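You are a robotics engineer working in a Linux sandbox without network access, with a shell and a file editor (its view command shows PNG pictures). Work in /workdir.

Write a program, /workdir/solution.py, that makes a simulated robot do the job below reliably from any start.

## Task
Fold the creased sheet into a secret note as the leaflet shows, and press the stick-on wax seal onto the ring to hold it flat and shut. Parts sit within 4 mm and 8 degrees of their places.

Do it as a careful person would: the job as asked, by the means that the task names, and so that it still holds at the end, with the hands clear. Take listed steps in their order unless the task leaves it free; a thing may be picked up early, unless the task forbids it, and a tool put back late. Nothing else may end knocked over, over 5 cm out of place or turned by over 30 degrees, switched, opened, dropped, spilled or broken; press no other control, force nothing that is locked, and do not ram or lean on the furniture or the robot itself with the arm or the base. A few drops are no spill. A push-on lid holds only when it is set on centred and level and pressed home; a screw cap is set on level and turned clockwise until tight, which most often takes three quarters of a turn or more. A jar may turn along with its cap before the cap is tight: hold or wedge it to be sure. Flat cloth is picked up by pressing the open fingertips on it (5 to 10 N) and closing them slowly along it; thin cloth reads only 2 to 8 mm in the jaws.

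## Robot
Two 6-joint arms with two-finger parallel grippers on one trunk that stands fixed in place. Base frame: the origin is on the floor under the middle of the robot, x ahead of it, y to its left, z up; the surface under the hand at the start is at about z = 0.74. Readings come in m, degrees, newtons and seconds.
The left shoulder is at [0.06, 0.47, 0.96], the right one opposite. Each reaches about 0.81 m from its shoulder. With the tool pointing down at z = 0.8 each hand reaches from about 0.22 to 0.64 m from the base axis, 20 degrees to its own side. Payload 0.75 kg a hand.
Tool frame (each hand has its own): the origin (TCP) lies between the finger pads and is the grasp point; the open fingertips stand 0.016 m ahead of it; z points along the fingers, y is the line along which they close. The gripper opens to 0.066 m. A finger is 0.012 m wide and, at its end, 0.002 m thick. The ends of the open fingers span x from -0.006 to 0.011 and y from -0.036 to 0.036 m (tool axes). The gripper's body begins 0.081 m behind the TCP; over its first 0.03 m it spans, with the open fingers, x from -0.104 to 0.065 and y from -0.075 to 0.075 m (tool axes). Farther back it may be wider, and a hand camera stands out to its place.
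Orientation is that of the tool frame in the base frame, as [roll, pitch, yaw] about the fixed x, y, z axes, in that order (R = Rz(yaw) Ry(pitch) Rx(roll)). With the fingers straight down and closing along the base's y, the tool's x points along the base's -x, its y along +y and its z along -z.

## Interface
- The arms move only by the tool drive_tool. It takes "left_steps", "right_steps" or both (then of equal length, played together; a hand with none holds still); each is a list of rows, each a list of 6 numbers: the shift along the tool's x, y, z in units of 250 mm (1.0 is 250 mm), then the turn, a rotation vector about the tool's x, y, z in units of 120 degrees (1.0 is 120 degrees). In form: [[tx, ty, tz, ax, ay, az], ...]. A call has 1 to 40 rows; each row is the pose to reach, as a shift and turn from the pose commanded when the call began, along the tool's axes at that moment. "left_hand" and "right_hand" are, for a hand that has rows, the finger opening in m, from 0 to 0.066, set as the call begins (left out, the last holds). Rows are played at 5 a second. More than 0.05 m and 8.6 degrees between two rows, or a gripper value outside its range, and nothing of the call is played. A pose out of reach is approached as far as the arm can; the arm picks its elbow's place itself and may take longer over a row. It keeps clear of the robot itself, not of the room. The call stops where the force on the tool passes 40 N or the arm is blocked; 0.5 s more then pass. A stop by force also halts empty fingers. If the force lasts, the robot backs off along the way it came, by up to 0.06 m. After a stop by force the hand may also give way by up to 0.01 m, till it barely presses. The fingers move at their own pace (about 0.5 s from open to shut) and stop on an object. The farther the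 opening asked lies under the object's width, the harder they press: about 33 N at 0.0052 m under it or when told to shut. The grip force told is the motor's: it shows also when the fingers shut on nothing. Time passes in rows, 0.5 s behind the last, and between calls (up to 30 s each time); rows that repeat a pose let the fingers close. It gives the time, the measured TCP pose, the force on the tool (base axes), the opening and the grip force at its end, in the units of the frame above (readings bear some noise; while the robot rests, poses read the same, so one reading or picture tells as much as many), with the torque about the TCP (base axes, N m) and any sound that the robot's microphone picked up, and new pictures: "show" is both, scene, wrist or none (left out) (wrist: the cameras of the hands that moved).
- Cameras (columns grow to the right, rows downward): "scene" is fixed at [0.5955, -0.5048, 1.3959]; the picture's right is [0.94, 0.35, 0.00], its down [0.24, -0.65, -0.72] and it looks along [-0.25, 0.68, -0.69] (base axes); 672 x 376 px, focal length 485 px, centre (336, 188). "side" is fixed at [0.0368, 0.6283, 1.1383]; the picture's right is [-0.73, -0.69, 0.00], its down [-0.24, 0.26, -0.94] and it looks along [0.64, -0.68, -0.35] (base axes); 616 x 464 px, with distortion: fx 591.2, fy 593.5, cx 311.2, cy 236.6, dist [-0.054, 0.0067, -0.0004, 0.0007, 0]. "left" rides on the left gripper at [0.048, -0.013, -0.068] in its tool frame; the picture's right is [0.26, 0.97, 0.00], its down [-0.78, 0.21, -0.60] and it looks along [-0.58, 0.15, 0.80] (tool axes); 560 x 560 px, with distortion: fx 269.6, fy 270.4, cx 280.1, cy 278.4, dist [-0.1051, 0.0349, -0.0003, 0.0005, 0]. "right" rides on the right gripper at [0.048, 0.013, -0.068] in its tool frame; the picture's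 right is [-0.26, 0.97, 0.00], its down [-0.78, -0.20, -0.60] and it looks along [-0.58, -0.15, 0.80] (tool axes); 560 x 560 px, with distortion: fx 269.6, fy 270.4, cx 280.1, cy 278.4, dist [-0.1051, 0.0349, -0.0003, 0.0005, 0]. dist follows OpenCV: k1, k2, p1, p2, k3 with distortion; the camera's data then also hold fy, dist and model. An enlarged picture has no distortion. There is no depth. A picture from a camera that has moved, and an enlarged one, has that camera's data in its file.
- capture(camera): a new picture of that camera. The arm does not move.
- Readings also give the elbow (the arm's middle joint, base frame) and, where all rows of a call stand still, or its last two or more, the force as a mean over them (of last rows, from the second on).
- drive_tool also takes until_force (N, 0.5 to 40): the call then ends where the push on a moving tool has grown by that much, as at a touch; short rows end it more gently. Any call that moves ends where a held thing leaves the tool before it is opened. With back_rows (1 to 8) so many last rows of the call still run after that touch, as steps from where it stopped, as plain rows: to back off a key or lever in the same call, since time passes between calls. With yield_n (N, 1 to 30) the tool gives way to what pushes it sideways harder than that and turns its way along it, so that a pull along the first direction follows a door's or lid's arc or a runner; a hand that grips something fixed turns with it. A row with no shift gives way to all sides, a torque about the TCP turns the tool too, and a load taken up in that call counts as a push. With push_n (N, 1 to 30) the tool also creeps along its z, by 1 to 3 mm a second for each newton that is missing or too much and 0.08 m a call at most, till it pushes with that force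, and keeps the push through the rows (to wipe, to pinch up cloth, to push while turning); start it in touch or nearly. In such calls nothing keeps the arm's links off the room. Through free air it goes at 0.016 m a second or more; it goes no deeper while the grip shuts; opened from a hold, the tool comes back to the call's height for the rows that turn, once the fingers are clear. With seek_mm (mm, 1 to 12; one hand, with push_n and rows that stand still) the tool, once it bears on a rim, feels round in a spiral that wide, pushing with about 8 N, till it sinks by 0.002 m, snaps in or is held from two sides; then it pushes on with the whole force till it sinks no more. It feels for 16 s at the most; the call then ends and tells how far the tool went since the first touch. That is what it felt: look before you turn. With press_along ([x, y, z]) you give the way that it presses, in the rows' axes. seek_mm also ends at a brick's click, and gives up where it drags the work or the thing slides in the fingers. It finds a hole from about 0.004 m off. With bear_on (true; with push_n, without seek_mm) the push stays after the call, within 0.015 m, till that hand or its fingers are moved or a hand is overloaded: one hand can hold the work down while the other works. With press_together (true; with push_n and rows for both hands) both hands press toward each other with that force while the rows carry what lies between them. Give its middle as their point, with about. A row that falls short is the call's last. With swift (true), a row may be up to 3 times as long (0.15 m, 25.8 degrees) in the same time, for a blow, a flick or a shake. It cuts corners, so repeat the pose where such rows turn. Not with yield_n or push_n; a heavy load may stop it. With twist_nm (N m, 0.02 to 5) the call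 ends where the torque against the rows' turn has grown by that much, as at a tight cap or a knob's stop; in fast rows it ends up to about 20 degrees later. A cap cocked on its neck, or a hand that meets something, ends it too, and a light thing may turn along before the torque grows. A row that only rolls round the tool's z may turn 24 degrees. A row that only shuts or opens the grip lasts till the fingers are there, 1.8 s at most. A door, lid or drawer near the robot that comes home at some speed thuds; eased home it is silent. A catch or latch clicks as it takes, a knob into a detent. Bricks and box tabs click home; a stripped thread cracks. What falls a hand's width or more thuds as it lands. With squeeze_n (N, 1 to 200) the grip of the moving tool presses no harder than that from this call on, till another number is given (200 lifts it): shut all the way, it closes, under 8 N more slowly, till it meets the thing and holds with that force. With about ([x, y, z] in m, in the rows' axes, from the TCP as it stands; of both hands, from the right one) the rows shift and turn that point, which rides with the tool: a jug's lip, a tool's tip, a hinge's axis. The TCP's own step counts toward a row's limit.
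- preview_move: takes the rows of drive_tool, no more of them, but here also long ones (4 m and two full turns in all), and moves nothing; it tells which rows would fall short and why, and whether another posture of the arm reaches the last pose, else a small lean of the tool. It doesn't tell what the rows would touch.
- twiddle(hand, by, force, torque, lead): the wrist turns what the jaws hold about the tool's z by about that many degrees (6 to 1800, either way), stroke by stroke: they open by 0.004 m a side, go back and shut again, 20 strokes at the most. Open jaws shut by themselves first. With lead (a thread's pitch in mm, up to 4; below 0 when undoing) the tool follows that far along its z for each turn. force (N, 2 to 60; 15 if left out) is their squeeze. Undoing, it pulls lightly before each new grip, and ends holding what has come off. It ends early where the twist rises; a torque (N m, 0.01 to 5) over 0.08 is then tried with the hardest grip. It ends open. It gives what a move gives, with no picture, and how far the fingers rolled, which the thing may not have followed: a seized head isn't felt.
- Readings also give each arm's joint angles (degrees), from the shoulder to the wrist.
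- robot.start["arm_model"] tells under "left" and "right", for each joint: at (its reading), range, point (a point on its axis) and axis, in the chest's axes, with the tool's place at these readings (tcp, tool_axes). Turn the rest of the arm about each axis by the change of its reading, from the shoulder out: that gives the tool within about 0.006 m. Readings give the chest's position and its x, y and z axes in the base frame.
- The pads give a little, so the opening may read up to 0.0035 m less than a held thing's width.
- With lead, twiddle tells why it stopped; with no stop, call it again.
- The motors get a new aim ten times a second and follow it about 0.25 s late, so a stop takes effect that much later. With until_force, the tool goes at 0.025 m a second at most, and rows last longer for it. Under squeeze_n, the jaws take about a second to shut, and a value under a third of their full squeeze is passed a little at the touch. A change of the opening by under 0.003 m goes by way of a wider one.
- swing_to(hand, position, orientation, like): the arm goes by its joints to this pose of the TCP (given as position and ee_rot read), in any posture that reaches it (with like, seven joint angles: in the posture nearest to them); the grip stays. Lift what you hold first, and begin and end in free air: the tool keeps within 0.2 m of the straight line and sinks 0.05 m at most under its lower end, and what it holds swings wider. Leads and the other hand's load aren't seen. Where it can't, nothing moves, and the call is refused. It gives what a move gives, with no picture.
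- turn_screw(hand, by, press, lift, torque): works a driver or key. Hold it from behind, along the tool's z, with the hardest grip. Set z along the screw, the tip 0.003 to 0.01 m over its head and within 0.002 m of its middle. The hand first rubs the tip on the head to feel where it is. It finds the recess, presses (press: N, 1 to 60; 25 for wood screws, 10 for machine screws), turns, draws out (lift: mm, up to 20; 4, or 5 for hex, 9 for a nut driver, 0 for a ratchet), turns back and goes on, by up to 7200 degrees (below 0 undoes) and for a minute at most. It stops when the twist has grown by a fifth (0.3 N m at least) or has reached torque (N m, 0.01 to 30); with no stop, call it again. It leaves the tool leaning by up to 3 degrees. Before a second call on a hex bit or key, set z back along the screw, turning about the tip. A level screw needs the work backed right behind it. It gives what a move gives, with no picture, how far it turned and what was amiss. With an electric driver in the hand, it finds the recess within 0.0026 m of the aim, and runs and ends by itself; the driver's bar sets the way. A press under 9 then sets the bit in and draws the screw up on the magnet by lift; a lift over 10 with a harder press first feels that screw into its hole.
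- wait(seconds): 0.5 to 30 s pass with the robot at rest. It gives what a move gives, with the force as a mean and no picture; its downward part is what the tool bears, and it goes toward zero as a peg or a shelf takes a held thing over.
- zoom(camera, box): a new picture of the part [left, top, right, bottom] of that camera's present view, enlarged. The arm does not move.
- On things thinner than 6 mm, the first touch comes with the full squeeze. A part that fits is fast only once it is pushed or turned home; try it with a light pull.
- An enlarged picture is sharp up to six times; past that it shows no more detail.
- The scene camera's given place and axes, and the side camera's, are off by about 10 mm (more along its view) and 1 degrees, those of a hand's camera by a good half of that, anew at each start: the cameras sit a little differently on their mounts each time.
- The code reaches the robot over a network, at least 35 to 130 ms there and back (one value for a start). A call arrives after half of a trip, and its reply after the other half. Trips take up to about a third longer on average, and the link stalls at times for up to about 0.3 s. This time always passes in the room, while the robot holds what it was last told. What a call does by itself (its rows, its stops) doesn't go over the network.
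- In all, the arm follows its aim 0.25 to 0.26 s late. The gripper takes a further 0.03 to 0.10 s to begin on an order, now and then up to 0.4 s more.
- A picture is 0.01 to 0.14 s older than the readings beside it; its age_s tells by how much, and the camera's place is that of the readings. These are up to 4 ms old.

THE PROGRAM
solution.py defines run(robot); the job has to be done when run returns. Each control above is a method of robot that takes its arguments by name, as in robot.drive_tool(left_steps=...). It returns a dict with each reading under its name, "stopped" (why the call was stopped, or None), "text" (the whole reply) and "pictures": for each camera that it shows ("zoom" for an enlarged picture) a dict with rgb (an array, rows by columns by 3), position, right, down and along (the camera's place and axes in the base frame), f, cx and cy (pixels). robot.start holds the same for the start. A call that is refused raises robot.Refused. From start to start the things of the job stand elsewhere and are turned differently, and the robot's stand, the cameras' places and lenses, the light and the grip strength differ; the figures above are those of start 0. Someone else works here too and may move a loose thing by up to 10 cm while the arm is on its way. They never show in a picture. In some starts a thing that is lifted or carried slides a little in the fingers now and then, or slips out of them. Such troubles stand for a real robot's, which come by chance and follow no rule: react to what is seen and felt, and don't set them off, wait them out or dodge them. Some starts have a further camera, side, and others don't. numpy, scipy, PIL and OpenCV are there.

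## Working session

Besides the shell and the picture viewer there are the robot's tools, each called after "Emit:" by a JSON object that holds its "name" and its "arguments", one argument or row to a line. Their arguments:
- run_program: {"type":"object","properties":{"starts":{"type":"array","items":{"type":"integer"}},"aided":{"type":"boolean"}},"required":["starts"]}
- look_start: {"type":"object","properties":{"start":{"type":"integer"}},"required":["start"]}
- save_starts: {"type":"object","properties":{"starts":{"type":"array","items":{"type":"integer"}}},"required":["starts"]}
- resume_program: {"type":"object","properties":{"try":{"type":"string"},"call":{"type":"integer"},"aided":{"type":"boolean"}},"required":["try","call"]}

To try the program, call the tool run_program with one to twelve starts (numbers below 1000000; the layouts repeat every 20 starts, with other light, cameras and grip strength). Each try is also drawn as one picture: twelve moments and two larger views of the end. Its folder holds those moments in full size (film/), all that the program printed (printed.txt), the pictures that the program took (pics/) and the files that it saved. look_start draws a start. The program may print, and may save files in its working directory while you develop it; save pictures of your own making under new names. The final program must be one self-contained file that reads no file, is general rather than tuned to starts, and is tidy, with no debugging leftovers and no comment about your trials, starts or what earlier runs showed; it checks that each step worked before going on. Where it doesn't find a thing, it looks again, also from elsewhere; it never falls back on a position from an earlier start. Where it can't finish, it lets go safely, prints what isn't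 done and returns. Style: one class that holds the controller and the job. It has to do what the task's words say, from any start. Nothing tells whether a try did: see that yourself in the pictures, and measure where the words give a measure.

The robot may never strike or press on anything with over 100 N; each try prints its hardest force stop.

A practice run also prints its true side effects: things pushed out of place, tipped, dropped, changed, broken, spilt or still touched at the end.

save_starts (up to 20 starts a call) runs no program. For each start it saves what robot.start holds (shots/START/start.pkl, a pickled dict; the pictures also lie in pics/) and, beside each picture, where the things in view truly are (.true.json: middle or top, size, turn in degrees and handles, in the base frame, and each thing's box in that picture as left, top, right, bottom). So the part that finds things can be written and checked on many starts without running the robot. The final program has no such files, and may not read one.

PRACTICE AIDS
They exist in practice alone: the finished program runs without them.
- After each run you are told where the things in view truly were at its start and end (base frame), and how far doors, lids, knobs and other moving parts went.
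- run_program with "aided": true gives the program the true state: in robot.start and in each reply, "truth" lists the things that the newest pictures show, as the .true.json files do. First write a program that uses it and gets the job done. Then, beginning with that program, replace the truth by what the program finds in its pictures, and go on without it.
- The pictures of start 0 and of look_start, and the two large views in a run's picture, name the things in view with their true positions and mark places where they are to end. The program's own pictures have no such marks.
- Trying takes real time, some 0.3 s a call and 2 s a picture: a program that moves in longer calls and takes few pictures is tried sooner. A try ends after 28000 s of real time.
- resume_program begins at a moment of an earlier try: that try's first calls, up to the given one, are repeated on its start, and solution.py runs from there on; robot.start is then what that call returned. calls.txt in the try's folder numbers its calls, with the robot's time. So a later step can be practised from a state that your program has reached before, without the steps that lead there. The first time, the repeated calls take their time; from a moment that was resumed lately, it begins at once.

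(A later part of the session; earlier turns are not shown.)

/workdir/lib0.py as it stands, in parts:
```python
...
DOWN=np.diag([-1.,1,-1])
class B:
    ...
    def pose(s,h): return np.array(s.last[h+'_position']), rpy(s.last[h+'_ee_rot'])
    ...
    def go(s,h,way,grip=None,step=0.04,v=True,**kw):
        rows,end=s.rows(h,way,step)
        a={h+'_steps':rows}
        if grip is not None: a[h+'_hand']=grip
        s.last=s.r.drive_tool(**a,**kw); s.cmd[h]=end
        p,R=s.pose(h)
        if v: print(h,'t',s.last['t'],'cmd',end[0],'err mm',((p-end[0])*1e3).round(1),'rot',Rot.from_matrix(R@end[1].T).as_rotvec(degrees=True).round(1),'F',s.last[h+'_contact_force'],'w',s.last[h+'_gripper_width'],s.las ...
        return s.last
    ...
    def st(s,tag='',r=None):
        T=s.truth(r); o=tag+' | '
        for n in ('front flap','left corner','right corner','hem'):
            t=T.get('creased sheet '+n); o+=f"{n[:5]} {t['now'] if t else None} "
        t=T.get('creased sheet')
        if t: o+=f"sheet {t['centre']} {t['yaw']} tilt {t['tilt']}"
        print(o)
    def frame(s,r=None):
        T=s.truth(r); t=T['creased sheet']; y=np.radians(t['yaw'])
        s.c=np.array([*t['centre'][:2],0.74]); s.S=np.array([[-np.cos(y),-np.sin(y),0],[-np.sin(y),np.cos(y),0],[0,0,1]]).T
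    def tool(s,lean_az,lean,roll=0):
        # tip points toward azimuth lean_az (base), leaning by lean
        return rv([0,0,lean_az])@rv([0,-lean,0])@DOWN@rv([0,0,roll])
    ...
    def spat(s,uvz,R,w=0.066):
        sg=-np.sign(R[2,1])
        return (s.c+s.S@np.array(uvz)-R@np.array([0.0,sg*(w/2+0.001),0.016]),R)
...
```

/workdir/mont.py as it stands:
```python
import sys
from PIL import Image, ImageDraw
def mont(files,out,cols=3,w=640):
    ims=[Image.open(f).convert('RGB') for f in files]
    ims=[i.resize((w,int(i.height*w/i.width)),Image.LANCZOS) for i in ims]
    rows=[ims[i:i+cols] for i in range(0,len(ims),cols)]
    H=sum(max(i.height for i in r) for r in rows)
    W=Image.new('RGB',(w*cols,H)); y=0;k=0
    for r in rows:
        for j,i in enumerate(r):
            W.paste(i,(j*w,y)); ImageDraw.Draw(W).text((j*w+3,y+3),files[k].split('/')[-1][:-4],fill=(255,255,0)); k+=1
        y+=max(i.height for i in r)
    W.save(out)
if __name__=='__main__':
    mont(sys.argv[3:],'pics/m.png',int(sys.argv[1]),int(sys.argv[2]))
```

View /workdir/pics/m.png

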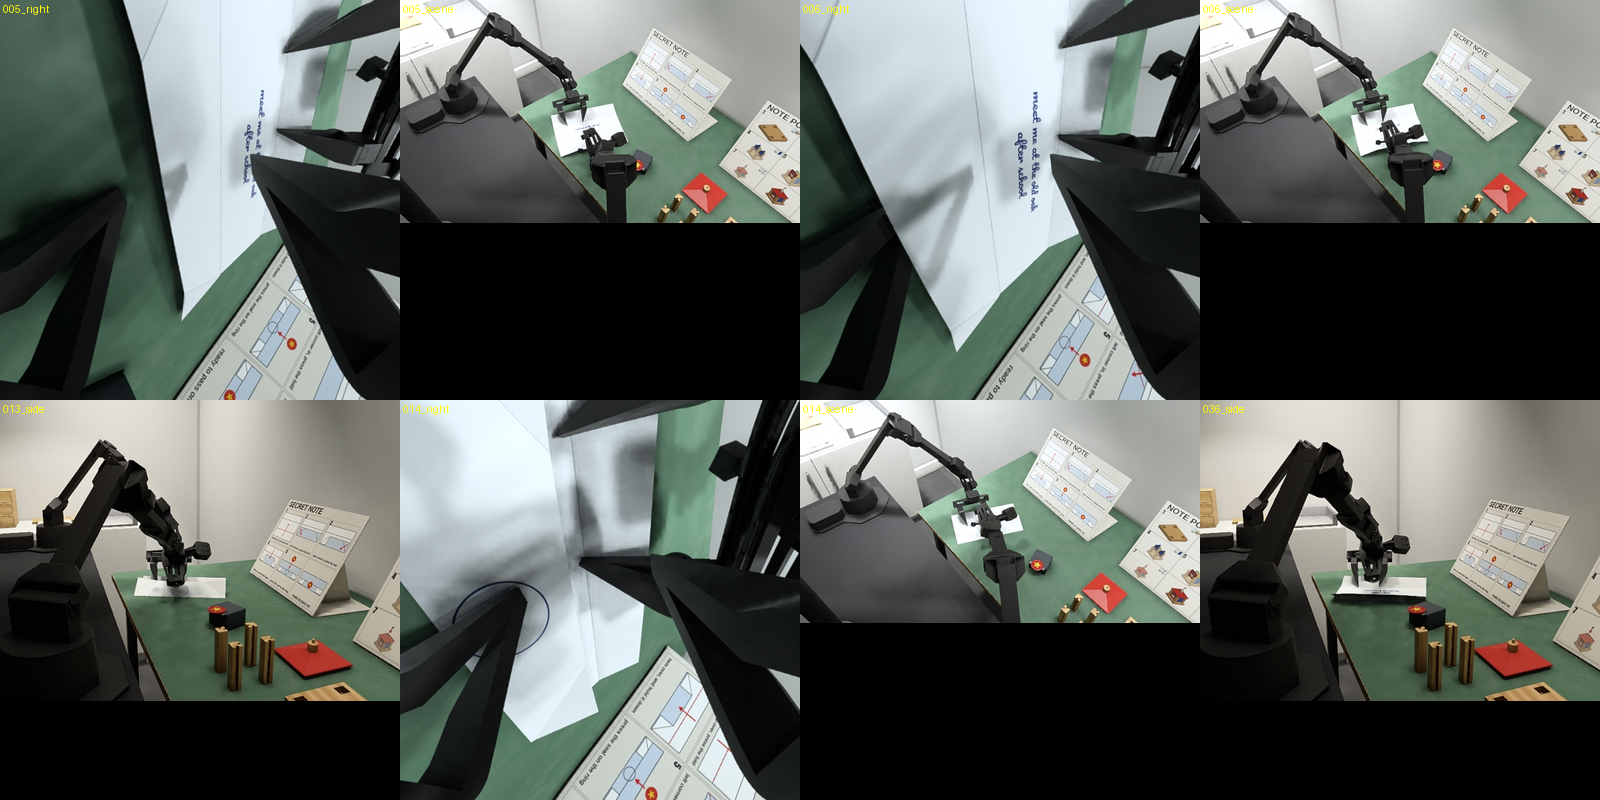

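```bash
cd /workdir; cat > ex.py <<'E'
def run(robot):
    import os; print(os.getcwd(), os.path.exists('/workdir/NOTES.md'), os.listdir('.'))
    b=B(robot); b.frame(); b.st('start')
    az=np.degrees(np.arctan2(b.S[1,1],b.S[0,1]))
    RR=b.tool(az,45,90)
    def arc(a,r=0.04): return b.spat([0,-0.046-r*np.cos(np.radians(a)),r*np.sin(np.radians(a))],RR)
    b.cmd['right']=(b.pose('right')[0]-[0.0037,0.0009,0.0073],RR)
    for d,v in ((0.008,-0.015),(0.025,-0.015),(0.008,-0.03),(0.025,-0.03),(0.008,-0.04),(0.025,-0.04),(0.045,-0.04)):
        b.go('right',[b.spat([0,v,0.003],RR)]*2,step=0.01,v=False)
        b.go('right',[b.spat([0,v,-d],RR)]*5,step=0.01); b.st('pressed')
        b.go('right',[b.spat([0,v,0.003],RR),arc(150),arc(120),arc(90),arc(70),arc(70)],step=0.01,v=False)
        b.last=robot.wait(seconds=5); b.st('after %s %s'%(d,v))
        b.go('right',[arc(90),arc(120),arc(150)],step=0.01,v=False)
E
cat lib0.py ex.py > solution.py; sed -n 12,16p runs/008*/calls.txt
```

```text
12 18.7 s drive_tool
13 19.9 s drive_tool
14 25.5 s wait
15 26.8 s drive_tool
16 29.0 s drive_tool
```

Emit:
{"name": "resume_program", "arguments": {
  "try": "008_start9",
  "call": 12,
  "aided": true
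}}

```text
start 9: the program ran to its end; ended at 120 s after 35 calls; force stops 1, the hardest at 40 N; side effects: wj note hem is still touched; wj note flap is still touched; picture: runs/009_start9/film.png
truly, at the start (base frame, m): creased sheet middle [0.424, 0.106, 0.74], turned -24.0 degrees; stick-on wax seal middle [0.434, -0.175, 0.787], turned -71.0 degrees; creased sheet left corner middle [0.279, 0.069, 0.751], turned to -16.0 degrees (shut -180.0, open 0.0); creased sheet front flap middle [0.392, 0.036, 0.75], turned to 17.8 degrees (shut 180.0, open 0.0); creased sheet hem middle [0.453, 0.171, 0.749], turned to 19.9 degrees (shut 180.0, open 0.0); seal holder middle [0.464, -0.165, 0.762], turned -71.0 degrees; grooved post middle [0.365, -0.365, 0.785], turned 0.0 degrees; creased sheet right corner middle [0.492, -0.027, 0.751], turned to -16.0 degrees (shut -180.0, open 0.0); grooved post middle [0.43, -0.365, 0.785], turned 180.0 degrees; grooved post middle [0.365, -0.43, 0.785], turned -90.0 degrees; grooved post middle [0.43, -0.43, 0.785], turned -90.0 degrees
truly, at the end (base frame, m): creased sheet middle [0.433, 0.106, 0.746], turned -23.0 degrees; stick-on wax seal middle [0.434, -0.175, 0.787], turned -71.0 degrees; creased sheet hem middle [0.462, 0.173, 0.741], turned to 9.6 degrees (shut 180.0, open 0.0); creased sheet front flap middle [0.421, 0.077, 0.78], turned to 110.6 degrees (shut 180.0, open 0.0); creased sheet left corner middle [0.314, 0.127, 0.796], turned to -16.0 degrees (shut -180.0, open 0.0); creased sheet right corner middle [0.53, 0.034, 0.796], turned to -16.0 degrees (shut -180.0, open 0.0); seal holder middle [0.464, -0.165, 0.762], turned -71.0 degrees; leaflet middle [0.804, -0.007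, 0.873], turned -94.0 degrees
truly, parts that move: creased sheet left corner turns from -180 (shut) to 0 (open) degrees: -16 at the start, -16 to -16 on the way, -16 at the end; creased sheet front flap turns from 180 (shut) to 0 (open) degrees: 17.8 at the start, 17.7 to 180.1 on the way, 110.6 at the end; creased sheet hem turns from 180 (shut) to 0 (open) degrees: 19.9 at the start, 9.6 to 19.9 on the way, 9.6 at the end; creased sheet right corner turns from -180 (shut) to 0 (open) degrees: -16 at the start, -16 to -16 on the way, -16 at the end
'solution.py', 'printed.txt', 'pics']
start | front 169.8 left  -16.0 right -16.0 hem 19.9 sheet [0.427, 0.103, 0.74] -24.0 tilt 0
right t 21.5 cmd [0.4261 0.1009 0.7674] err mm [ 1.2  3.4 12.7] rot [ 0.6 -0.2 -0.1] F [-7.4, -8.7, 11.9] w 0.0654 
pressed | front 180.1 left  -16.0 right -16.0 hem 19.9 sheet [0.427, 0.103, 0.74] -24.0 tilt 0
after 0.008 -0.015 | front 103.5 left  -16.0 right -16.0 hem 19.9 sheet [0.428, 0.102, 0.74] -24.0 tilt 0
right t 35.5 cmd [0.4261 0.1009 0.7504] err mm [ 8.8  8.  29.6] rot [ 2.2 -1.3 -0.6] F [-6.1, -7.4, 18.9] w 0.0646 
pressed | front 180.1 left  -16.0 right -16.0 hem 19.9 sheet [0.428, 0.103, 0.74] -24.0 tilt 0
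after 0.025 -0.015 | front 108.8 left  -16.0 right -16.0 hem 19.9 sheet [0.428, 0.102, 0.74] -24.0 tilt 0
right t 49.7 cmd [0.42   0.0872 0.7674] err mm [ 3.3  4.1 12.9] rot [ 0.8 -0.5 -0.1] F [-0.2, -0.3, 8.1] w 0.0656 
pressed | front 180.1 left  -16.0 right -16.0 hem 19.9 sheet [0.428, 0.102, 0.74] -24.0 tilt 0
after 0.008 -0.03 | front 110.8 left  -16.0 right -16.0 hem 19.9 sheet [0.429, 0.102, 0.74] -24.0 tilt 0
right t 64.1 cmd [0.42   0.0872 0.7504] err mm [ 7.7  8.5 29.5] rot [ 2.3 -1.3 -0.5] F [-5.6, -6.8, 18.9] w 0.0646 
pressed | front 180.1 left  -16.0 right -16.0 hem 19.9 sheet [0.429, 0.102, 0.74] -24.0 tilt 0
after 0.025 -0.03 | front 111.5 left  -16.0 right -16.0 hem 19.9 sheet [0.429, 0.102, 0.74] -24.0 tilt 0
right t 78.7 cmd [0.4159 0.0781 0.7674] err mm [ 2.3  4.  12.8] rot [ 0.8 -0.4 -0.1] F [-3.4, -5.5, 10.8] w 0.0657 
pressed | front 180.1 left  -16.0 right -16.0 hem 19.9 sheet [0.429, 0.102, 0.74] -24.0 tilt 0
after 0.008 -0.04 | front 111.7 left  -16.0 right -16.0 hem 19.9 sheet [0.429, 0.102, 0.74] -24.0 tilt 0
right t 93.5 cmd [0.4159 0.0781 0.7504] err mm [ 7.4  9.  29.6] rot [ 2.3 -1.3 -0.5] F [-4.9, -7.2, 20.9] w 0.0647 
pressed | front 180.1 left  -16.0 right -16.0 hem 19.9 sheet [0.43, 0.102, 0.74] -24.0 tilt 0
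after 0.025 -0.04 | front 111.7 left  -16.0 right -16.0 hem 19.9 sheet [0.43, 0.102, 0.74] -24.0 tilt 0
right t 108.5 cmd [0.4159 0.0781 0.7304] err mm [11.6 14.4 50.7] rot [ 3.8 -2.  -0.8] F [-2.4, -2.5, 3.9] w 0.0654 stopped in row 7 (right hand): the force on the tool passed its limit at 40 N (the readings are from after the stop); the commanded pose is now the measured one
pressed | front 180.1 left  -16.0 right -16.0 hem 19.9 sheet [0.43, 0.103, 0.74] -24.0 tilt 0
after 0.045 -0.04 | front 110.9 left  -16.0 right -16.0 hem 19.9 sheet [0.43, 0.103, 0.74] -23.0 tilt 0
```

```bash
cd /workdir; head -c 300 runs/009*/printed.txt; cat > ex.py <<'E'
def run(robot):
    b=B(robot); b.frame(); b.st('start')
    az=np.degrees(np.arctan2(b.S[1,1],b.S[0,1]))
    RR=b.tool(az,45,90)
    def arc(a,r=0.04): return b.spat([0,-0.046-r*np.cos(np.radians(a)),r*np.sin(np.radians(a))],RR)
    b.cmd['right']=(b.pose('right')[0]-[0.0037,0.0009,0.0073],RR)
    for u,d,v in ((0,0.012,-0.04),(0,0.012,-0.04),(0.03,0.012,-0.04),(0.06,0.012,-0.04),(0.09,0.012,-0.04),(0.12,0.012,-0.04),(-0.05,0.012,-0.03),(-0.1,0.012,-0.03),(-0.05,0.012,-0.04),(-0.1,0.012,-0.04)):
        b.go('right',[b.spat([0,-0.03,0.01],RR),b.spat([u,v,0.008],RR)],step=0.01,v=False)
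        b.go('right',[b.spat([u,v,-d],RR)]*5,step=0.01); b.st('pressed')
        b.go('right',[b.spat([u,v,0.012],RR),b.spat([0,-0.03,0.015],RR),arc(150),arc(120),arc(90),arc(70),arc(70)],step=0.015,v=False)
        b.last=robot.wait(seconds=3); b.st('after %s %s %s'%(u,d,v))
        b.go('right',[arc(90),arc(120),arc(150)],step=0.01,v=False)
E
cat lib0.py ex.py > solution.py
```

```text
/workdir/runs/009_start9 True ['.link', 'solution.py', 'printed.txt', 'pics']
start | front 169.8 left  -16.0 right -16.0 hem 19.9 sheet [0.427, 0.103, 0.74] -24.0 tilt 0
right t 21.5 cmd [0.4261 0.1009 0.7674] err mm [ 1.2  3.4 12.7] rot [ 0.6 -0.2 -0.1] F [-7.4, -8.7, 11.9] w 0.0654 
pressed | fro
```

Emit:
{"name": "resume_program", "arguments": {
  "try": "008_start9",
  "call": 12,
  "aided": true
}}

```text
start 9: the program ran to its end; ended at 157 s after 50 calls; force stops 0; side effects: wj note is still touched; wj note flap is still touched; picture: runs/010_start9/film.png
truly, at the start (base frame, m): creased sheet middle [0.424, 0.106, 0.74], turned -24.0 degrees; stick-on wax seal middle [0.434, -0.175, 0.787], turned -71.0 degrees; creased sheet left corner middle [0.279, 0.069, 0.751], turned to -16.0 degrees (shut -180.0, open 0.0); creased sheet front flap middle [0.392, 0.036, 0.75], turned to 17.8 degrees (shut 180.0, open 0.0); creased sheet hem middle [0.453, 0.171, 0.749], turned to 19.9 degrees (shut 180.0, open 0.0); seal holder middle [0.464, -0.165, 0.762], turned -71.0 degrees; grooved post middle [0.365, -0.365, 0.785], turned 0.0 degrees; creased sheet right corner middle [0.492, -0.027, 0.751], turned to -16.0 degrees (shut -180.0, open 0.0); grooved post middle [0.43, -0.365, 0.785], turned 180.0 degrees; grooved post middle [0.365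, -0.43, 0.785], turned -90.0 degrees; grooved post middle [0.43, -0.43, 0.785], turned -90.0 degrees
truly, at the end (base frame, m): creased sheet middle [0.43, 0.104, 0.74], turned -24.0 degrees; stick-on wax seal middle [0.434, -0.175, 0.787], turned -71.0 degrees; creased sheet front flap middle [0.423, 0.088, 0.755], turned to 153.5 degrees (shut 180.0, open 0.0); creased sheet hem middle [0.459, 0.17, 0.749], turned to 19.8 degrees (shut 180.0, open 0.0); creased sheet left corner middle [0.32, 0.147, 0.764], turned to -9.2 degrees (shut -180.0, open 0.0); creased sheet right corner middle [0.535, 0.053, 0.766], turned to -16.6 degrees (shut -180.0, open 0.0); seal holder middle [0.464, -0.165, 0.762], turned -71.0 degrees; leaflet middle [0.804, -0.007, 0.873], turned -94.0 degrees
truly, parts that move: creased sheet left corner turns from -180 (shut) to 0 (open) degrees: -16 at the start, -17 to -0 on the way, -9.2 at the end; creased sheet front flap turns from 180 (shut) to 0 (open) degrees: 17.8 at the start, 17.8 to 180.1 on the way, 153.5 at the end; creased sheet hem turns from 180 (shut) to 0 (open) degrees: 19.9 at the start, 19.8 to 19.9 on the way, 19.8 at the end; creased sheet right corner turns from -180 (shut) to 0 (open) degrees: -16 at the start, -17.2 to -16 on the way, -16.6 at the end
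1] rot [ 0.9 -0.7 -0.5] F [-5.5, -8.6, 15.1] w 0.0655 
pressed | front 180.1 left  -16.2 right -16.2 hem 19.9 sheet [0.428, 0.102, 0.74] -24.0 tilt 0
after 0.03 0.012 -0.04 | front 111.2 left  -16.4 right -16.4 hem 19.9 sheet [0.428, 0.102, 0.74] -24.0 tilt 0
right t 60.1 cmd [0.3611 0.1025 0.7634] err mm [ 7.5  1.6 15.2] rot [ 1.  -0.8 -0.5] F [-5.3, -6.9, 12.9] w 0.065 
pressed | front 180.1 left  -16.5 right -16.5 hem 19.9 sheet [0.428, 0.102, 0.74] -24.0 tilt 0
after 0.06 0.012 -0.04 | front 111.6 left  -16.8 right -16.8 hem 19.9 sheet [0.428, 0.102, 0.74] -24.0 tilt 0
right t 74.6 cmd [0.3337 0.1147 0.7634] err mm [ 6.1  2.8 14.7] rot [ 0.9 -0.7 -0.4] F [-4.8, -7.8, 13.1] w 0.0653 
pressed | front 180.1 left  -16.7 right -16.7 hem 19.9 sheet [0.428, 0.102, 0.74] -25.0 tilt 0
after 0.09 0.012 -0.04 | front 111.7 left  -17.0 right -17.0 hem 19.9 sheet [0.428, 0.102, 0.74] -24.0 tilt 0
right t 90.0 cmd [0.3063 0.1269 0.7634] err mm [ 7.1  1.3 14.1] rot [ 0.7 -0.6 -0.4] F [-2.3, -8.5, 12.1] w 0.0655 
pressed | front 180.0 left  -0.0 right -16.7 hem 19.9 sheet [0.427, 0.102, 0.74] -25.0 tilt 0
after 0.12 0.012 -0.04 | front 111.8 left  -8.7 right -17.1 hem 19.9 sheet [0.427, 0.102, 0.74] -25.0 tilt 0
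right t 104.6 cmd [0.4657 0.0669 0.7634] err mm [ 2.9  4.1 17.5] rot [ 1.1 -0.3 -0.3] F [-9.3, -10.7, 15.6] w 0.0655 
pressed | front 180.1 left  -9.0 right -17.1 hem 19.9 sheet [0.428, 0.102, 0.74] -25.0 tilt 0
after -0.05 0.012 -0.03 | front 111.8 left  -9.0 right -17.0 hem 19.9 sheet [0.428, 0.102, 0.74] -25.0 tilt 0
right t 119.0 cmd [0.5113 0.0465 0.7634] err mm [ 2.5  4.4 18.5] rot [ 1.2 -0.2 -0.4] F [-9.9, -9.8, 15.7] w 0.0653 
pressed | front 180.1 left  -9.2 right -17.0 hem 19.8 sheet [0.429, 0.103, 0.74] -24.0 tilt 0
after -0.1 0.012 -0.03 | front 111.8 left  -9.0 right -16.5 hem 19.8 sheet [0.428, 0.103, 0.74] -24.0 tilt 0
right t 133.0 cmd [0.4616 0.0577 0.7634] err mm [-1.7  7.1 17.5] rot [ 1.2  0.  -0. ] F [-8.5, -9.0, 16.4] w 0.0656 
pressed | front 180.1 left  -9.0 right -16.5 hem 19.8 sheet [0.43, 0.104, 0.74] -24.0 tilt 0
after -0.05 0.012 -0.04 | front 111.8 left  -9.1 right -16.5 hem 19.8 sheet [0.43, 0.104, 0.74] -24.0 tilt 0
right t 147.4 cmd [0.5073 0.0374 0.7634] err mm [ 2.3  4.6 18.5] rot [ 1.1 -0.2 -0.4] F [-8.0, -9.2, 15.2] w 0.0654 
pressed | front 180.1 left  -9.5 right -16.9 hem 19.8 sheet [0.431, 0.104, 0.74] -23.0 tilt 0
after -0.1 0.012 -0.04 | front 114.5 left  -9.2 right -16.6 hem 19.8 sheet [0.43, 0.104, 0.74] -24.0 tilt 0
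```

```bash
cd /workdir; python3 - <<'E'
s=open('ex.py').read()
i=s.index('for u,d,v in'); j=s.index('\n',i)
s=s[:i]+'for u,d,v in ((0,0.012,-0.04),(0,0.012,-0.04),(0,0.012,-0.046),(0,0.012,-0.05),(0,0.012,-0.054),(0,0.025,-0.054),(0.03,0.012,-0.052),(0.06,0.012,-0.052),(-0.05,0.012,-0.05)):'+s[j:]
s=s.replace("*5,step=0.01); b.st('pressed')","*5,step=0.01,show='wrist',v=False)")
open('ex.py','w').write(s)
E
cat lib0.py ex.py > solution.py
```

```text
(no output)
```

Emit:
{"name": "resume_program", "arguments": {
  "try": "008_start9",
  "call": 12,
  "aided": true
}}

```text
start 9: the program ran to its end; ended at 132 s after 45 calls; force stops 1, the hardest at 40 N; side effects: wj note is still touched; picture: runs/011_start9/film.png
truly, at the start (base frame, m): creased sheet middle [0.424, 0.106, 0.74], turned -24.0 degrees; stick-on wax seal middle [0.434, -0.175, 0.787], turned -71.0 degrees; creased sheet left corner middle [0.279, 0.069, 0.751], turned to -16.0 degrees (shut -180.0, open 0.0); creased sheet front flap middle [0.392, 0.036, 0.75], turned to 17.8 degrees (shut 180.0, open 0.0); creased sheet hem middle [0.453, 0.171, 0.749], turned to 19.9 degrees (shut 180.0, open 0.0); seal holder middle [0.464, -0.165, 0.762], turned -71.0 degrees; grooved post middle [0.365, -0.365, 0.785], turned 0.0 degrees; creased sheet right corner middle [0.492, -0.027, 0.751], turned to -16.0 degrees (shut -180.0, open 0.0); grooved post middle [0.43, -0.365, 0.785], turned 180.0 degrees; grooved post middle [0.365, -0.43, 0.785], turned -90.0 degrees; grooved post middle [0.43, -0.43, 0.785], turned -90.0 degrees
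truly, at the end (base frame, m): creased sheet middle [0.432, 0.104, 0.74], turned -23.0 degrees; stick-on wax seal middle [0.434, -0.175, 0.787], turned -71.0 degrees; creased sheet hem middle [0.46, 0.17, 0.749], turned to 19.9 degrees (shut 180.0, open 0.0); creased sheet front flap middle [0.423, 0.084, 0.761], turned to 140.0 degrees (shut 180.0, open 0.0); creased sheet left corner middle [0.319, 0.139, 0.775], turned to -16.1 degrees (shut -180.0, open 0.0); creased sheet right corner middle [0.535, 0.047, 0.775], turned to -16.1 degrees (shut -180.0, open 0.0); seal holder middle [0.464, -0.165, 0.762], turned -71.0 degrees; leaflet middle [0.804, -0.007, 0.873], turned -94.0 degrees
truly, parts that move: creased sheet left corner turns from -180 (shut) to 0 (open) degrees: -16 at the start, -16.2 to -16 on the way, -16.1 at the end; creased sheet front flap turns from 180 (shut) to 0 (open) degrees: 17.8 at the start, 17.8 to 180.1 on the way, 140 at the end; creased sheet hem turns from 180 (shut) to 0 (open) degrees: 19.9 at the start, 19.9 to 19.9 on the way, 19.9 at the end; creased sheet right corner turns from -180 (shut) to 0 (open) degrees: -16 at the start, -16.2 to -16 on the way, -16.1 at the end
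start | front 169.8 left  -16.0 right -16.0 hem 19.9 sheet [0.427, 0.103, 0.74] -24.0 tilt 0
after 0 0.012 -0.04 | front 105.2 left  -16.1 right -16.1 hem 19.9 sheet [0.427, 0.102, 0.74] -24.0 tilt 0
after 0 0.012 -0.04 | front 109.9 left  -16.1 right -16.1 hem 19.9 sheet [0.428, 0.102, 0.74] -24.0 tilt 0
after 0 0.012 -0.046 | front 111.2 left  -16.2 right -16.2 hem 19.9 sheet [0.428, 0.102, 0.74] -24.0 tilt 0
after 0 0.012 -0.05 | front 138.9 left  -16.2 right -16.2 hem 19.9 sheet [0.429, 0.102, 0.74] -24.0 tilt 0
after 0 0.012 -0.054 | front 138.9 left  -16.2 right -16.2 hem 19.9 sheet [0.429, 0.102, 0.74] -24.0 tilt 0
after 0 0.025 -0.054 | front 140.3 left  -16.1 right -16.1 hem 19.9 sheet [0.432, 0.105, 0.74] -23.0 tilt 0
after 0.03 0.012 -0.052 | front 140.2 left  -16.1 right -16.1 hem 19.9 sheet [0.432, 0.104, 0.74] -23.0 tilt 0
after 0.06 0.012 -0.052 | front 140.1 left  -16.1 right -16.1 hem 19.9 sheet [0.432, 0.104, 0.74] -23.0 tilt 0
after -0.05 0.012 -0.05 | front 140.1 left  -16.1 right -16.1 hem 19.9 sheet [0.432, 0.104, 0.74] -23.0 tilt 0
```

```bash
cd /workdir; python3 mont.py 4 400 $(ls runs/011*/pics/*right.png | tail -8)
```

```text
(no output)
```

View /workdir/pics/m.png

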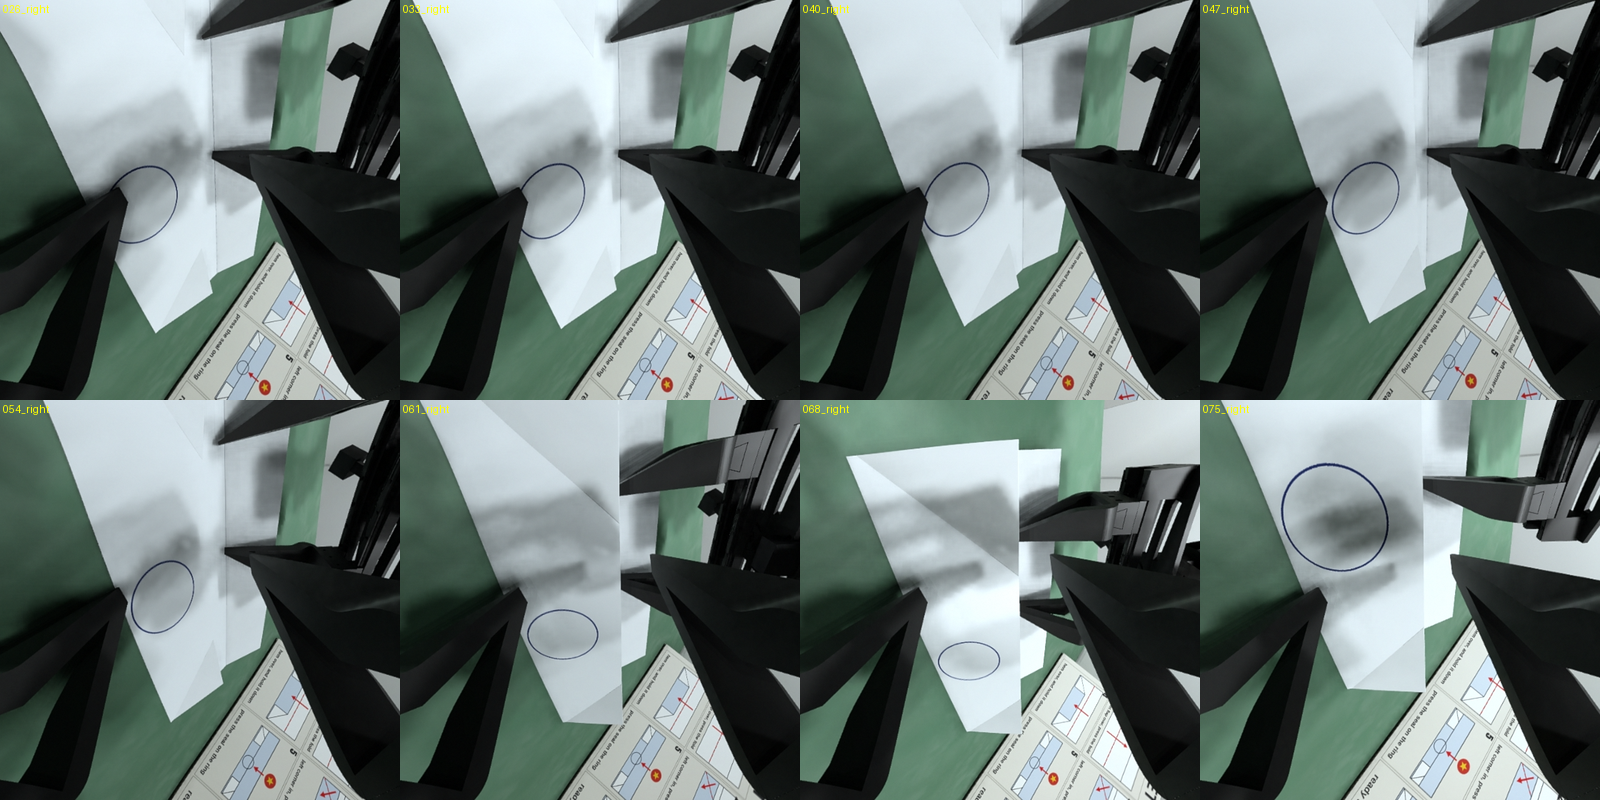

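```bash
cd /workdir; python3 - <<'E'
s=open('ex.py').read()
i=s.index('for u,d,v in'); j=s.index('\n',i)
s=s[:i]+'for u,d,v in ((0,0.002,-0.05),(0,0.002,-0.05),(0,0.006,-0.05),(0,0.012,-0.05),(0,0.02,-0.05),(0.02,0.012,-0.05),(0.05,0.012,-0.05),(0.08,0.012,-0.05),(-0.04,0.012,-0.049),(-0.08,0.012,-0.048),(-0.11,0.012,-0.048)):'+s[j:]
s=s.replace("*5,step=0.01,show='wrist',v=False)","*5,step=0.005,show='wrist',v=False); print(b.last['right_contact_force'],b.last['stopped'])")
open('ex.py','w').write(s)
E
cat lib0.py ex.py > solution.py
```

```text
(no output)
```

Emit:
{"name": "resume_program", "arguments": {
  "try": "008_start9",
  "call": 12,
  "aided": true
}}

```text
start 9: the program ran to its end; ended at 167 s after 55 calls; force stops 0; side effects: wj note is still touched; picture: runs/012_start9/film.png
truly, at the start (base frame, m): creased sheet middle [0.424, 0.106, 0.74], turned -24.0 degrees; stick-on wax seal middle [0.434, -0.175, 0.787], turned -71.0 degrees; creased sheet left corner middle [0.279, 0.069, 0.751], turned to -16.0 degrees (shut -180.0, open 0.0); creased sheet front flap middle [0.392, 0.036, 0.75], turned to 17.8 degrees (shut 180.0, open 0.0); creased sheet hem middle [0.453, 0.171, 0.749], turned to 19.9 degrees (shut 180.0, open 0.0); seal holder middle [0.464, -0.165, 0.762], turned -71.0 degrees; grooved post middle [0.365, -0.365, 0.785], turned 0.0 degrees; creased sheet right corner middle [0.492, -0.027, 0.751], turned to -16.0 degrees (shut -180.0, open 0.0); grooved post middle [0.43, -0.365, 0.785], turned 180.0 degrees; grooved post middle [0.365, -0.43, 0.785], turned -90.0 degrees; grooved post middle [0.43, -0.43, 0.785], turned -90.0 degrees
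truly, at the end (base frame, m): creased sheet middle [0.433, 0.106, 0.74], turned -23.0 degrees; stick-on wax seal middle [0.434, -0.175, 0.787], turned -71.0 degrees; creased sheet front flap middle [0.427, 0.092, 0.744], turned to 174.7 degrees (shut 180.0, open 0.0); creased sheet hem middle [0.46, 0.172, 0.749], turned to 19.8 degrees (shut 180.0, open 0.0); creased sheet left corner middle [0.325, 0.152, 0.75], turned to -16.6 degrees (shut -180.0, open 0.0); creased sheet right corner middle [0.542, 0.062, 0.75], turned to -16.6 degrees (shut -180.0, open 0.0); seal holder middle [0.464, -0.165, 0.762], turned -71.0 degrees; leaflet middle [0.804, -0.007, 0.873], turned -94.0 degrees
truly, parts that move: creased sheet left corner turns from -180 (shut) to 0 (open) degrees: -16 at the start, -16.6 to -16 on the way, -16.6 at the end; creased sheet front flap turns from 180 (shut) to 0 (open) degrees: 17.8 at the start, 17.8 to 180.1 on the way, 174.7 at the end; creased sheet hem turns from 180 (shut) to 0 (open) degrees: 19.9 at the start, 19.8 to 19.9 on the way, 19.8 at the end; creased sheet right corner turns from -180 (shut) to 0 (open) degrees: -16 at the start, -16.6 to -16 on the way, -16.6 at the end
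start | front 169.8 left  -16.0 right -16.0 hem 19.9 sheet [0.427, 0.103, 0.74] -24.0 tilt 0
[0.9, 0.9, 4.8] None
after 0 0.002 -0.05 | front 101.6 left  -16.1 right -16.1 hem 19.9 sheet [0.427, 0.102, 0.74] -24.0 tilt 0
[1.0, 0.0, 4.1] None
after 0 0.002 -0.05 | front 108.8 left  -16.2 right -16.2 hem 19.9 sheet [0.428, 0.101, 0.74] -24.0 tilt 0
[-2.6, -3.1, 8.7] None
after 0 0.006 -0.05 | front 110.9 left  -16.2 right -16.2 hem 19.9 sheet [0.428, 0.101, 0.74] -24.0 tilt 0
[-5.8, -8.1, 13.6] None
after 0 0.012 -0.05 | front 141.9 left  -16.2 right -16.2 hem 19.9 sheet [0.428, 0.101, 0.74] -24.0 tilt 0
[-4.3, -6.6, 19.3] None
after 0 0.02 -0.05 | front 158.3 left  -16.2 right -16.2 hem 19.9 sheet [0.429, 0.102, 0.74] -24.0 tilt 0
[-6.7, -13.7, 19.9] None
after 0.02 0.012 -0.05 | front 160.9 left  -16.2 right -16.2 hem 19.8 sheet [0.43, 0.103, 0.74] -24.0 tilt 0
[-3.1, -10.9, 16.6] None
after 0.05 0.012 -0.05 | front 161.5 left  -16.2 right -16.2 hem 19.8 sheet [0.43, 0.104, 0.74] -24.0 tilt 0
[-8.3, -13.4, 18.4] None
after 0.08 0.012 -0.05 | front 162.1 left  -16.2 right -16.2 hem 19.8 sheet [0.429, 0.104, 0.74] -25.0 tilt 0
[-7.9, -9.1, 17.2] None
after -0.04 0.012 -0.049 | front 174.6 left  -16.2 right -16.2 hem 19.8 sheet [0.43, 0.104, 0.74] -24.0 tilt 0
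[-10.6, -12.2, 18.1] None
after -0.08 0.012 -0.048 | front 174.6 left  -16.2 right -16.2 hem 19.8 sheet [0.433, 0.106, 0.74] -23.0 tilt 0
[-14.0, -14.6, 19.7] None
after -0.11 0.012 -0.048 | front 174.7 left  -16.6 right -16.6 hem 19.8 sheet [0.433, 0.106, 0.74] -23.0 tilt 0
```

```bash
cd /workdir; python3 - <<'E'
import glob
from PIL import Image
fs=sorted(glob.glob('runs/012*/pics/*right.png'))[-11:]
W=Image.new('RGB',(6*240,480))
for k,f in enumerate(fs): W.paste(Image.open(f).crop((110,220,230,340)).resize((240,240),Image.BICUBIC),(k%6*240,k//6*240))
W.save('pics/m.png')
E
```

```text
(no output)
```

View /workdir/pics/m.png

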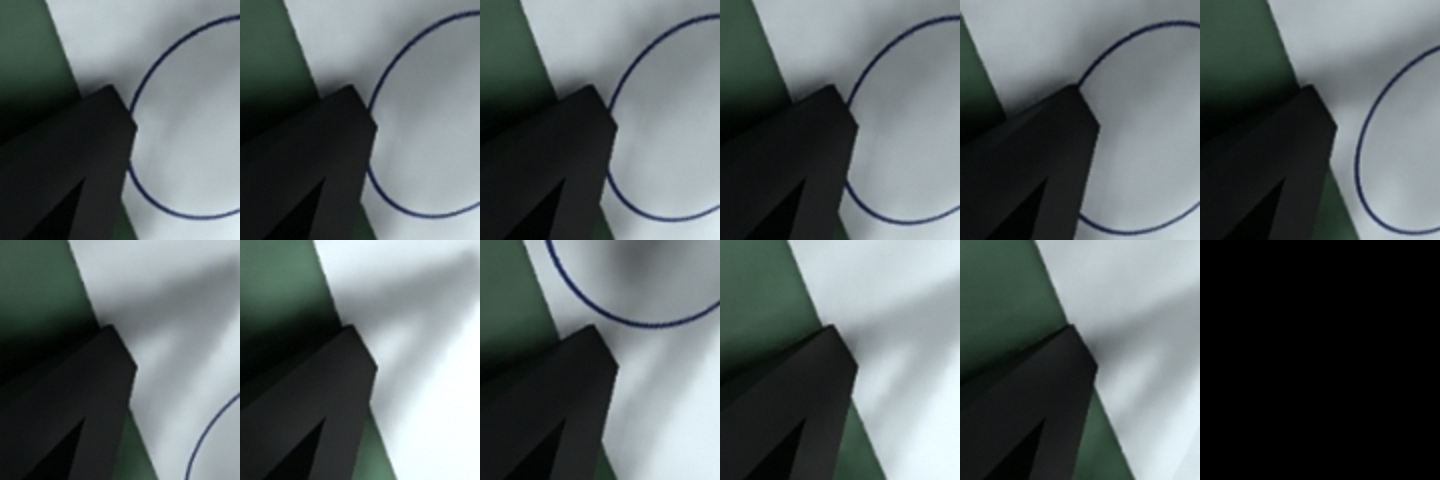

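```bash
cd /workdir
cat > top.py <<'E'
import pickle,numpy as np,cv2
def proj(P,X):
    q=X-np.array(P['position']); z=q@np.array(P['along']); x=q@np.array(P['right'])/z; y=q@np.array(P['down'])/z
    r2=x*x+y*y; ok=(z>0.02)&(r2<3)
    if 'dist' in P:
        k=P['dist']; g=1+k[0]*r2+k[1]*r2*r2; x,y=x*g,y*g
    return np.where(ok,P['cx']+P['f']*x,-9),np.where(ok,P['cy']+P.get('fy',P['f'])*y,-9)
xs=np.arange(0.85,0.05,-0.004); ys=np.arange(0.6,-0.4,-0.004)
G=np.stack([*np.meshgrid(xs,ys,indexing='ij'),np.full((len(xs),len(ys)),0.74)],-1)
ims=[]
for s in range(20):
    d=pickle.load(open(f'shots/{s}/start.pkl','rb')); acc=None
    for c in ('left','scene','side','right'):
        P=d['pictures'][c]; u,v=proj(P,G)
        im=cv2.remap(np.ascontiguousarray(P['rgb']),u.astype('f4'),v.astype('f4'),cv2.INTER_LINEAR).astype(int)
        sc=np.where(im.sum(-1)>0,1,0)+2*((im[...,1]>im[...,0]*1.15)&(im[...,1]>im[...,2]*1.1)&(im[...,1]>40))
        if acc is None: acc,best=im,sc
        else: m=sc>best; acc[m]=im[m]; best=np.maximum(best,sc)
    acc=acc.astype('u1')
    for x in np.arange(0.2,0.81,0.2): acc[int(round((0.85-x)/0.004)),::3]=(255,255,0)
    for y in np.arange(-0.2,0.41,0.2): acc[::3,int(round((0.6-y)/0.004))]=(255,255,0)
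    cv2.putText(acc,str(s),(3,15),0,0.5,(255,0,0),1); ims.append(acc)
cv2.imwrite('pics/m.png',np.vstack([np.hstack(ims[i:i+5]) for i in range(0,20,5)])[...,::-1])
E
python3 top.py
```

```text
(no output)
```

View /workdir/pics/m.png

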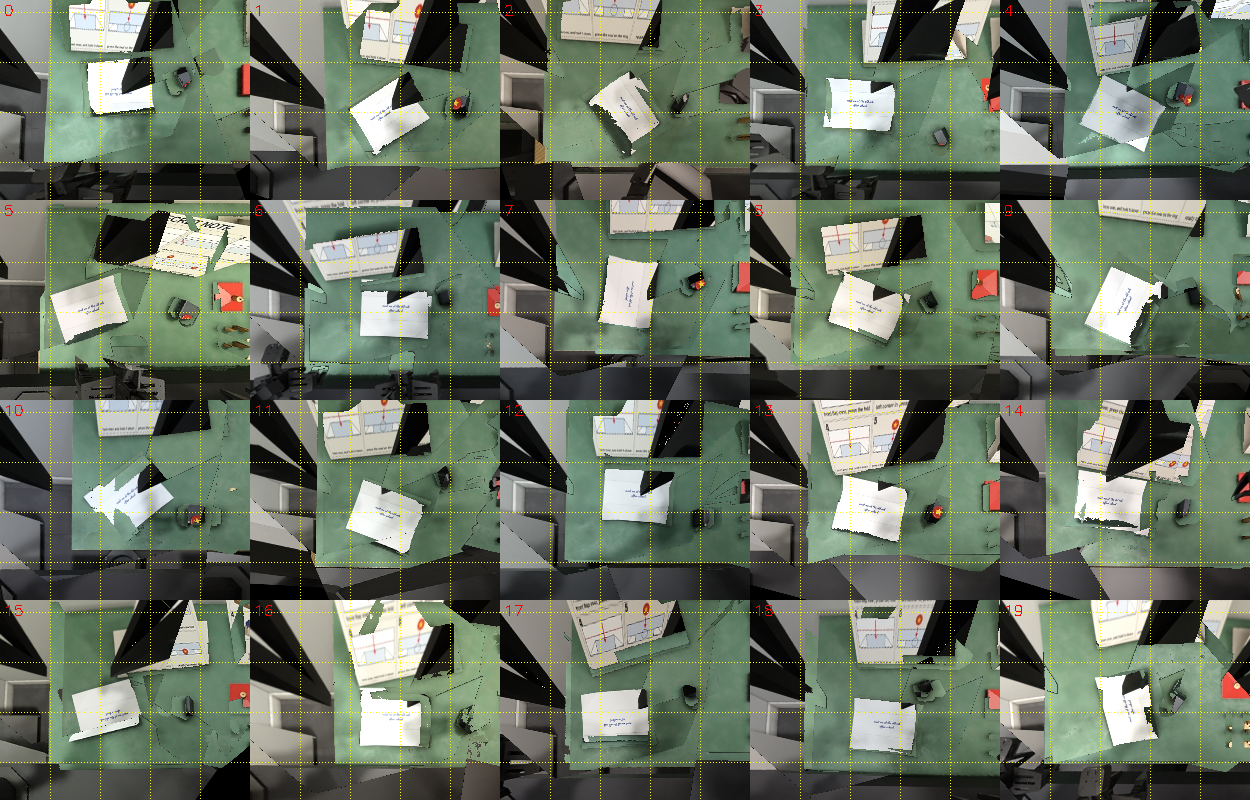

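```bash
cd /workdir
cat > ex.py <<'E'
def run(robot):
    b=B(robot); b.frame(); data=[robot.start]; rng=np.random.default_rng(1)
    park={'left':np.array([0.3,0.36,0.98]),'right':np.array([0.3,-0.3,0.98])}
    for h,o in (('left','right'),('right','left')):
        b.go(o,[(b.cmd[o][0]+[0,0,0.03],DOWN),(park[o],DOWN)],v=False) if h=='left' else b.go(o,[(np.array([0.36,0.2,0.95]),b.cmd[o][1]),(park[o],DOWN)],v=False)
        s=1 if h=='left' else -1
        for k in range(20):
            az=-s*(55+rng.uniform(-35,35)); lean=rng.choice([0,0,20,35,45]) if h=='left' else rng.choice([20,30,40,45])
            roll=(k%10-4.5)*22*(1 if k<10 else -1)
            R=b.tool(az,lean,roll); d=rng.uniform(0.16,0.27)
            look=R@np.array([-0.3,0,0.95]); cam=b.c+[rng.uniform(-.03,.03),rng.uniform(-.03,.03),0]-look*d
            p=cam-R@np.array([0.048,0,-0.068]); p[2]=max(p[2],0.82); p[0]=np.clip(p[0],0.3,0.47)
            r=b.go(h,[(p,R)]*3,show='wrist',v=False); r['hand']=h; r['cmd']=(p,R); data.append(r)
            if r['stopped']: print(h,k,r['stopped'])
    pickle.dump(data,open('data.pkl','wb'))
E
cat lib0.py ex.py > solution.py
```

```text
(no output)
```

Emit:
{"name": "run_program", "arguments": {
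  "starts": [9,12],
  "aided": true
}}

```text
start 9: the program ran to its end; ended at 80 s after 42 calls; force stops 0; side effects: none; picture: runs/013_start9/film.png
truly, at the start (base frame, m): creased sheet middle [0.424, 0.106, 0.74], turned -24.0 degrees; stick-on wax seal middle [0.434, -0.175, 0.787], turned -71.0 degrees; creased sheet left corner middle [0.279, 0.069, 0.751], turned to -16.0 degrees (shut -180.0, open 0.0); creased sheet front flap middle [0.392, 0.036, 0.75], turned to 17.8 degrees (shut 180.0, open 0.0); creased sheet hem middle [0.453, 0.171, 0.749], turned to 19.9 degrees (shut 180.0, open 0.0); seal holder middle [0.464, -0.165, 0.762], turned -71.0 degrees; grooved post middle [0.365, -0.365, 0.785], turned 0.0 degrees; creased sheet right corner middle [0.492, -0.027, 0.751], turned to -16.0 degrees (shut -180.0, open 0.0); grooved post middle [0.43, -0.365, 0.785], turned 180.0 degrees; grooved post middle [0.365, -0.43, 0.785], turned -90.0 degrees; grooved post middle [0.43, -0.43, 0.785], turned -90.0 degrees
truly, at the end (base frame, m): creased sheet middle [0.424, 0.106, 0.74], turned -24.0 degrees; stick-on wax seal middle [0.434, -0.175, 0.787], turned -71.0 degrees; creased sheet front flap middle [0.392, 0.036, 0.75], turned to 17.8 degrees (shut 180.0, open 0.0); creased sheet left corner middle [0.279, 0.069, 0.751], turned to -16.0 degrees (shut -180.0, open 0.0); creased sheet right corner middle [0.492, -0.027, 0.751], turned to -16.0 degrees (shut -180.0, open 0.0); seal holder middle [0.464, -0.165, 0.762], turned -71.0 degrees; creased sheet hem middle [0.453, 0.171, 0.749], turned to 19.9 degrees (shut 180.0, open 0.0); grooved post middle [0.365, -0.365, 0.785], turned 0.0 degrees; grooved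 post middle [0.43, -0.365, 0.785], turned 180.0 degrees; grooved post middle [0.365, -0.43, 0.785], turned -90.0 degrees; grooved post middle [0.43, -0.43, 0.785], turned -90.0 degrees; leaflet middle [0.804, -0.007, 0.873], turned -94.0 degrees; post box roof middle [0.56, -0.395, 0.765], turned -90.0 degrees
truly, parts that move: creased sheet left corner turns from -180 (shut) to 0 (open) degrees: -16 at the start, -16 to -16 on the way, -16 at the end; creased sheet front flap turns from 180 (shut) to 0 (open) degrees: 17.8 at the start, 17.8 to 17.8 on the way, 17.8 at the end; creased sheet hem turns from 180 (shut) to 0 (open) degrees: 19.9 at the start, 19.9 to 19.9 on the way, 19.9 at the end; creased sheet right corner turns from -180 (shut) to 0 (open) degrees: -16 at the start, -16 to -16 on the way, -16 at the end

start 12: the program ran to its end; ended at 78 s after 42 calls; force stops 0; side effects: none; picture: runs/013_start12/film.png
truly, at the start (base frame, m): creased sheet middle [0.467, 0.042, 0.74], turned -92.0 degrees; stick-on wax seal middle [0.343, -0.218, 0.787], turned -90.0 degrees; seal holder middle [0.375, -0.217, 0.762], turned -90.0 degrees; creased sheet left corner middle [0.379, 0.163, 0.751], turned to -16.0 degrees (shut -180.0, open 0.0); creased sheet front flap middle [0.391, 0.045, 0.75], turned to 17.9 degrees (shut 180.0, open 0.0); grooved post middle [0.38, -0.415, 0.785], turned -180.0 degrees; grooved post middle [0.315, -0.415, 0.785], turned 0.0 degrees; creased sheet right corner middle [0.37, -0.072, 0.751], turned to -16.0 degrees (shut -180.0, open 0.0); creased sheet hem middle [0.539, 0.039, 0.749], turned to 20.0 degrees (shut 180.0, open 0.0); grooved post middle [0.38, -0.48, 0.785], turned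 -90.0 degrees; grooved post middle [0.315, -0.48, 0.785], turned -90.0 degrees; post box roof middle [0.51, -0.445, 0.765], turned -90.0 degrees; leaflet middle [0.706, 0.005, 0.873], turned -89.0 degrees
truly, at the end (base frame, m): creased sheet middle [0.471, 0.048, 0.74], turned -95.0 degrees; stick-on wax seal middle [0.343, -0.218, 0.787], turned -90.0 degrees; creased sheet right corner middle [0.368, -0.061, 0.748], turned to -16.0 degrees (shut -180.0, open 0.0); creased sheet front flap middle [0.395, 0.054, 0.748], turned to 14.6 degrees (shut 180.0, open 0.0); seal holder middle [0.375, -0.217, 0.762], turned -90.0 degrees; creased sheet hem middle [0.543, 0.042, 0.749], turned to 19.9 degrees (shut 180.0, open 0.0); creased sheet left corner middle [0.388, 0.173, 0.748], turned to -16.0 degrees (shut -180.0, open 0.0); leaflet middle [0.706, 0.005, 0.873], turned -89.0 degrees; grooved post middle [0.38, -0.415, 0.785], turned -180.0 degrees; grooved post middle [0.315, -0.415, 0.785], turned 0.0 degrees; post box roof middle [0.51, -0.445, 0.765], turned -90.0 degrees; grooved post middle [0.38, -0.48, 0.785], turned -90.0 degrees
truly, parts that move: creased sheet left corner turns from -180 (shut) to 0 (open) degrees: -16 at the start, -16 to -16 on the way, -16 at the end; creased sheet front flap turns from 180 (shut) to 0 (open) degrees: 17.9 at the start, 13.3 to 17.9 on the way, 14.6 at the end; creased sheet right corner turns from -180 (shut) to 0 (open) degrees: -16 at the start, -16 to -16 on the way, -16 at the end; creased sheet hem turns from 180 (shut) to 0 (open) degrees: 20 at the start, 19.9 to 20 on the way, 19.9 at the end
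```

```bash
cd /workdir; ls runs; python3 mont.py 8 200 $(ls runs/013*/pics/*.png | grep -v 000_)
```

```text
002_start1
003_start7
004_start7
005_start7
006_start9
007_start1
008_start9
009_start9
010_start9
011_start9
012_start9
013_start12
013_start9
```

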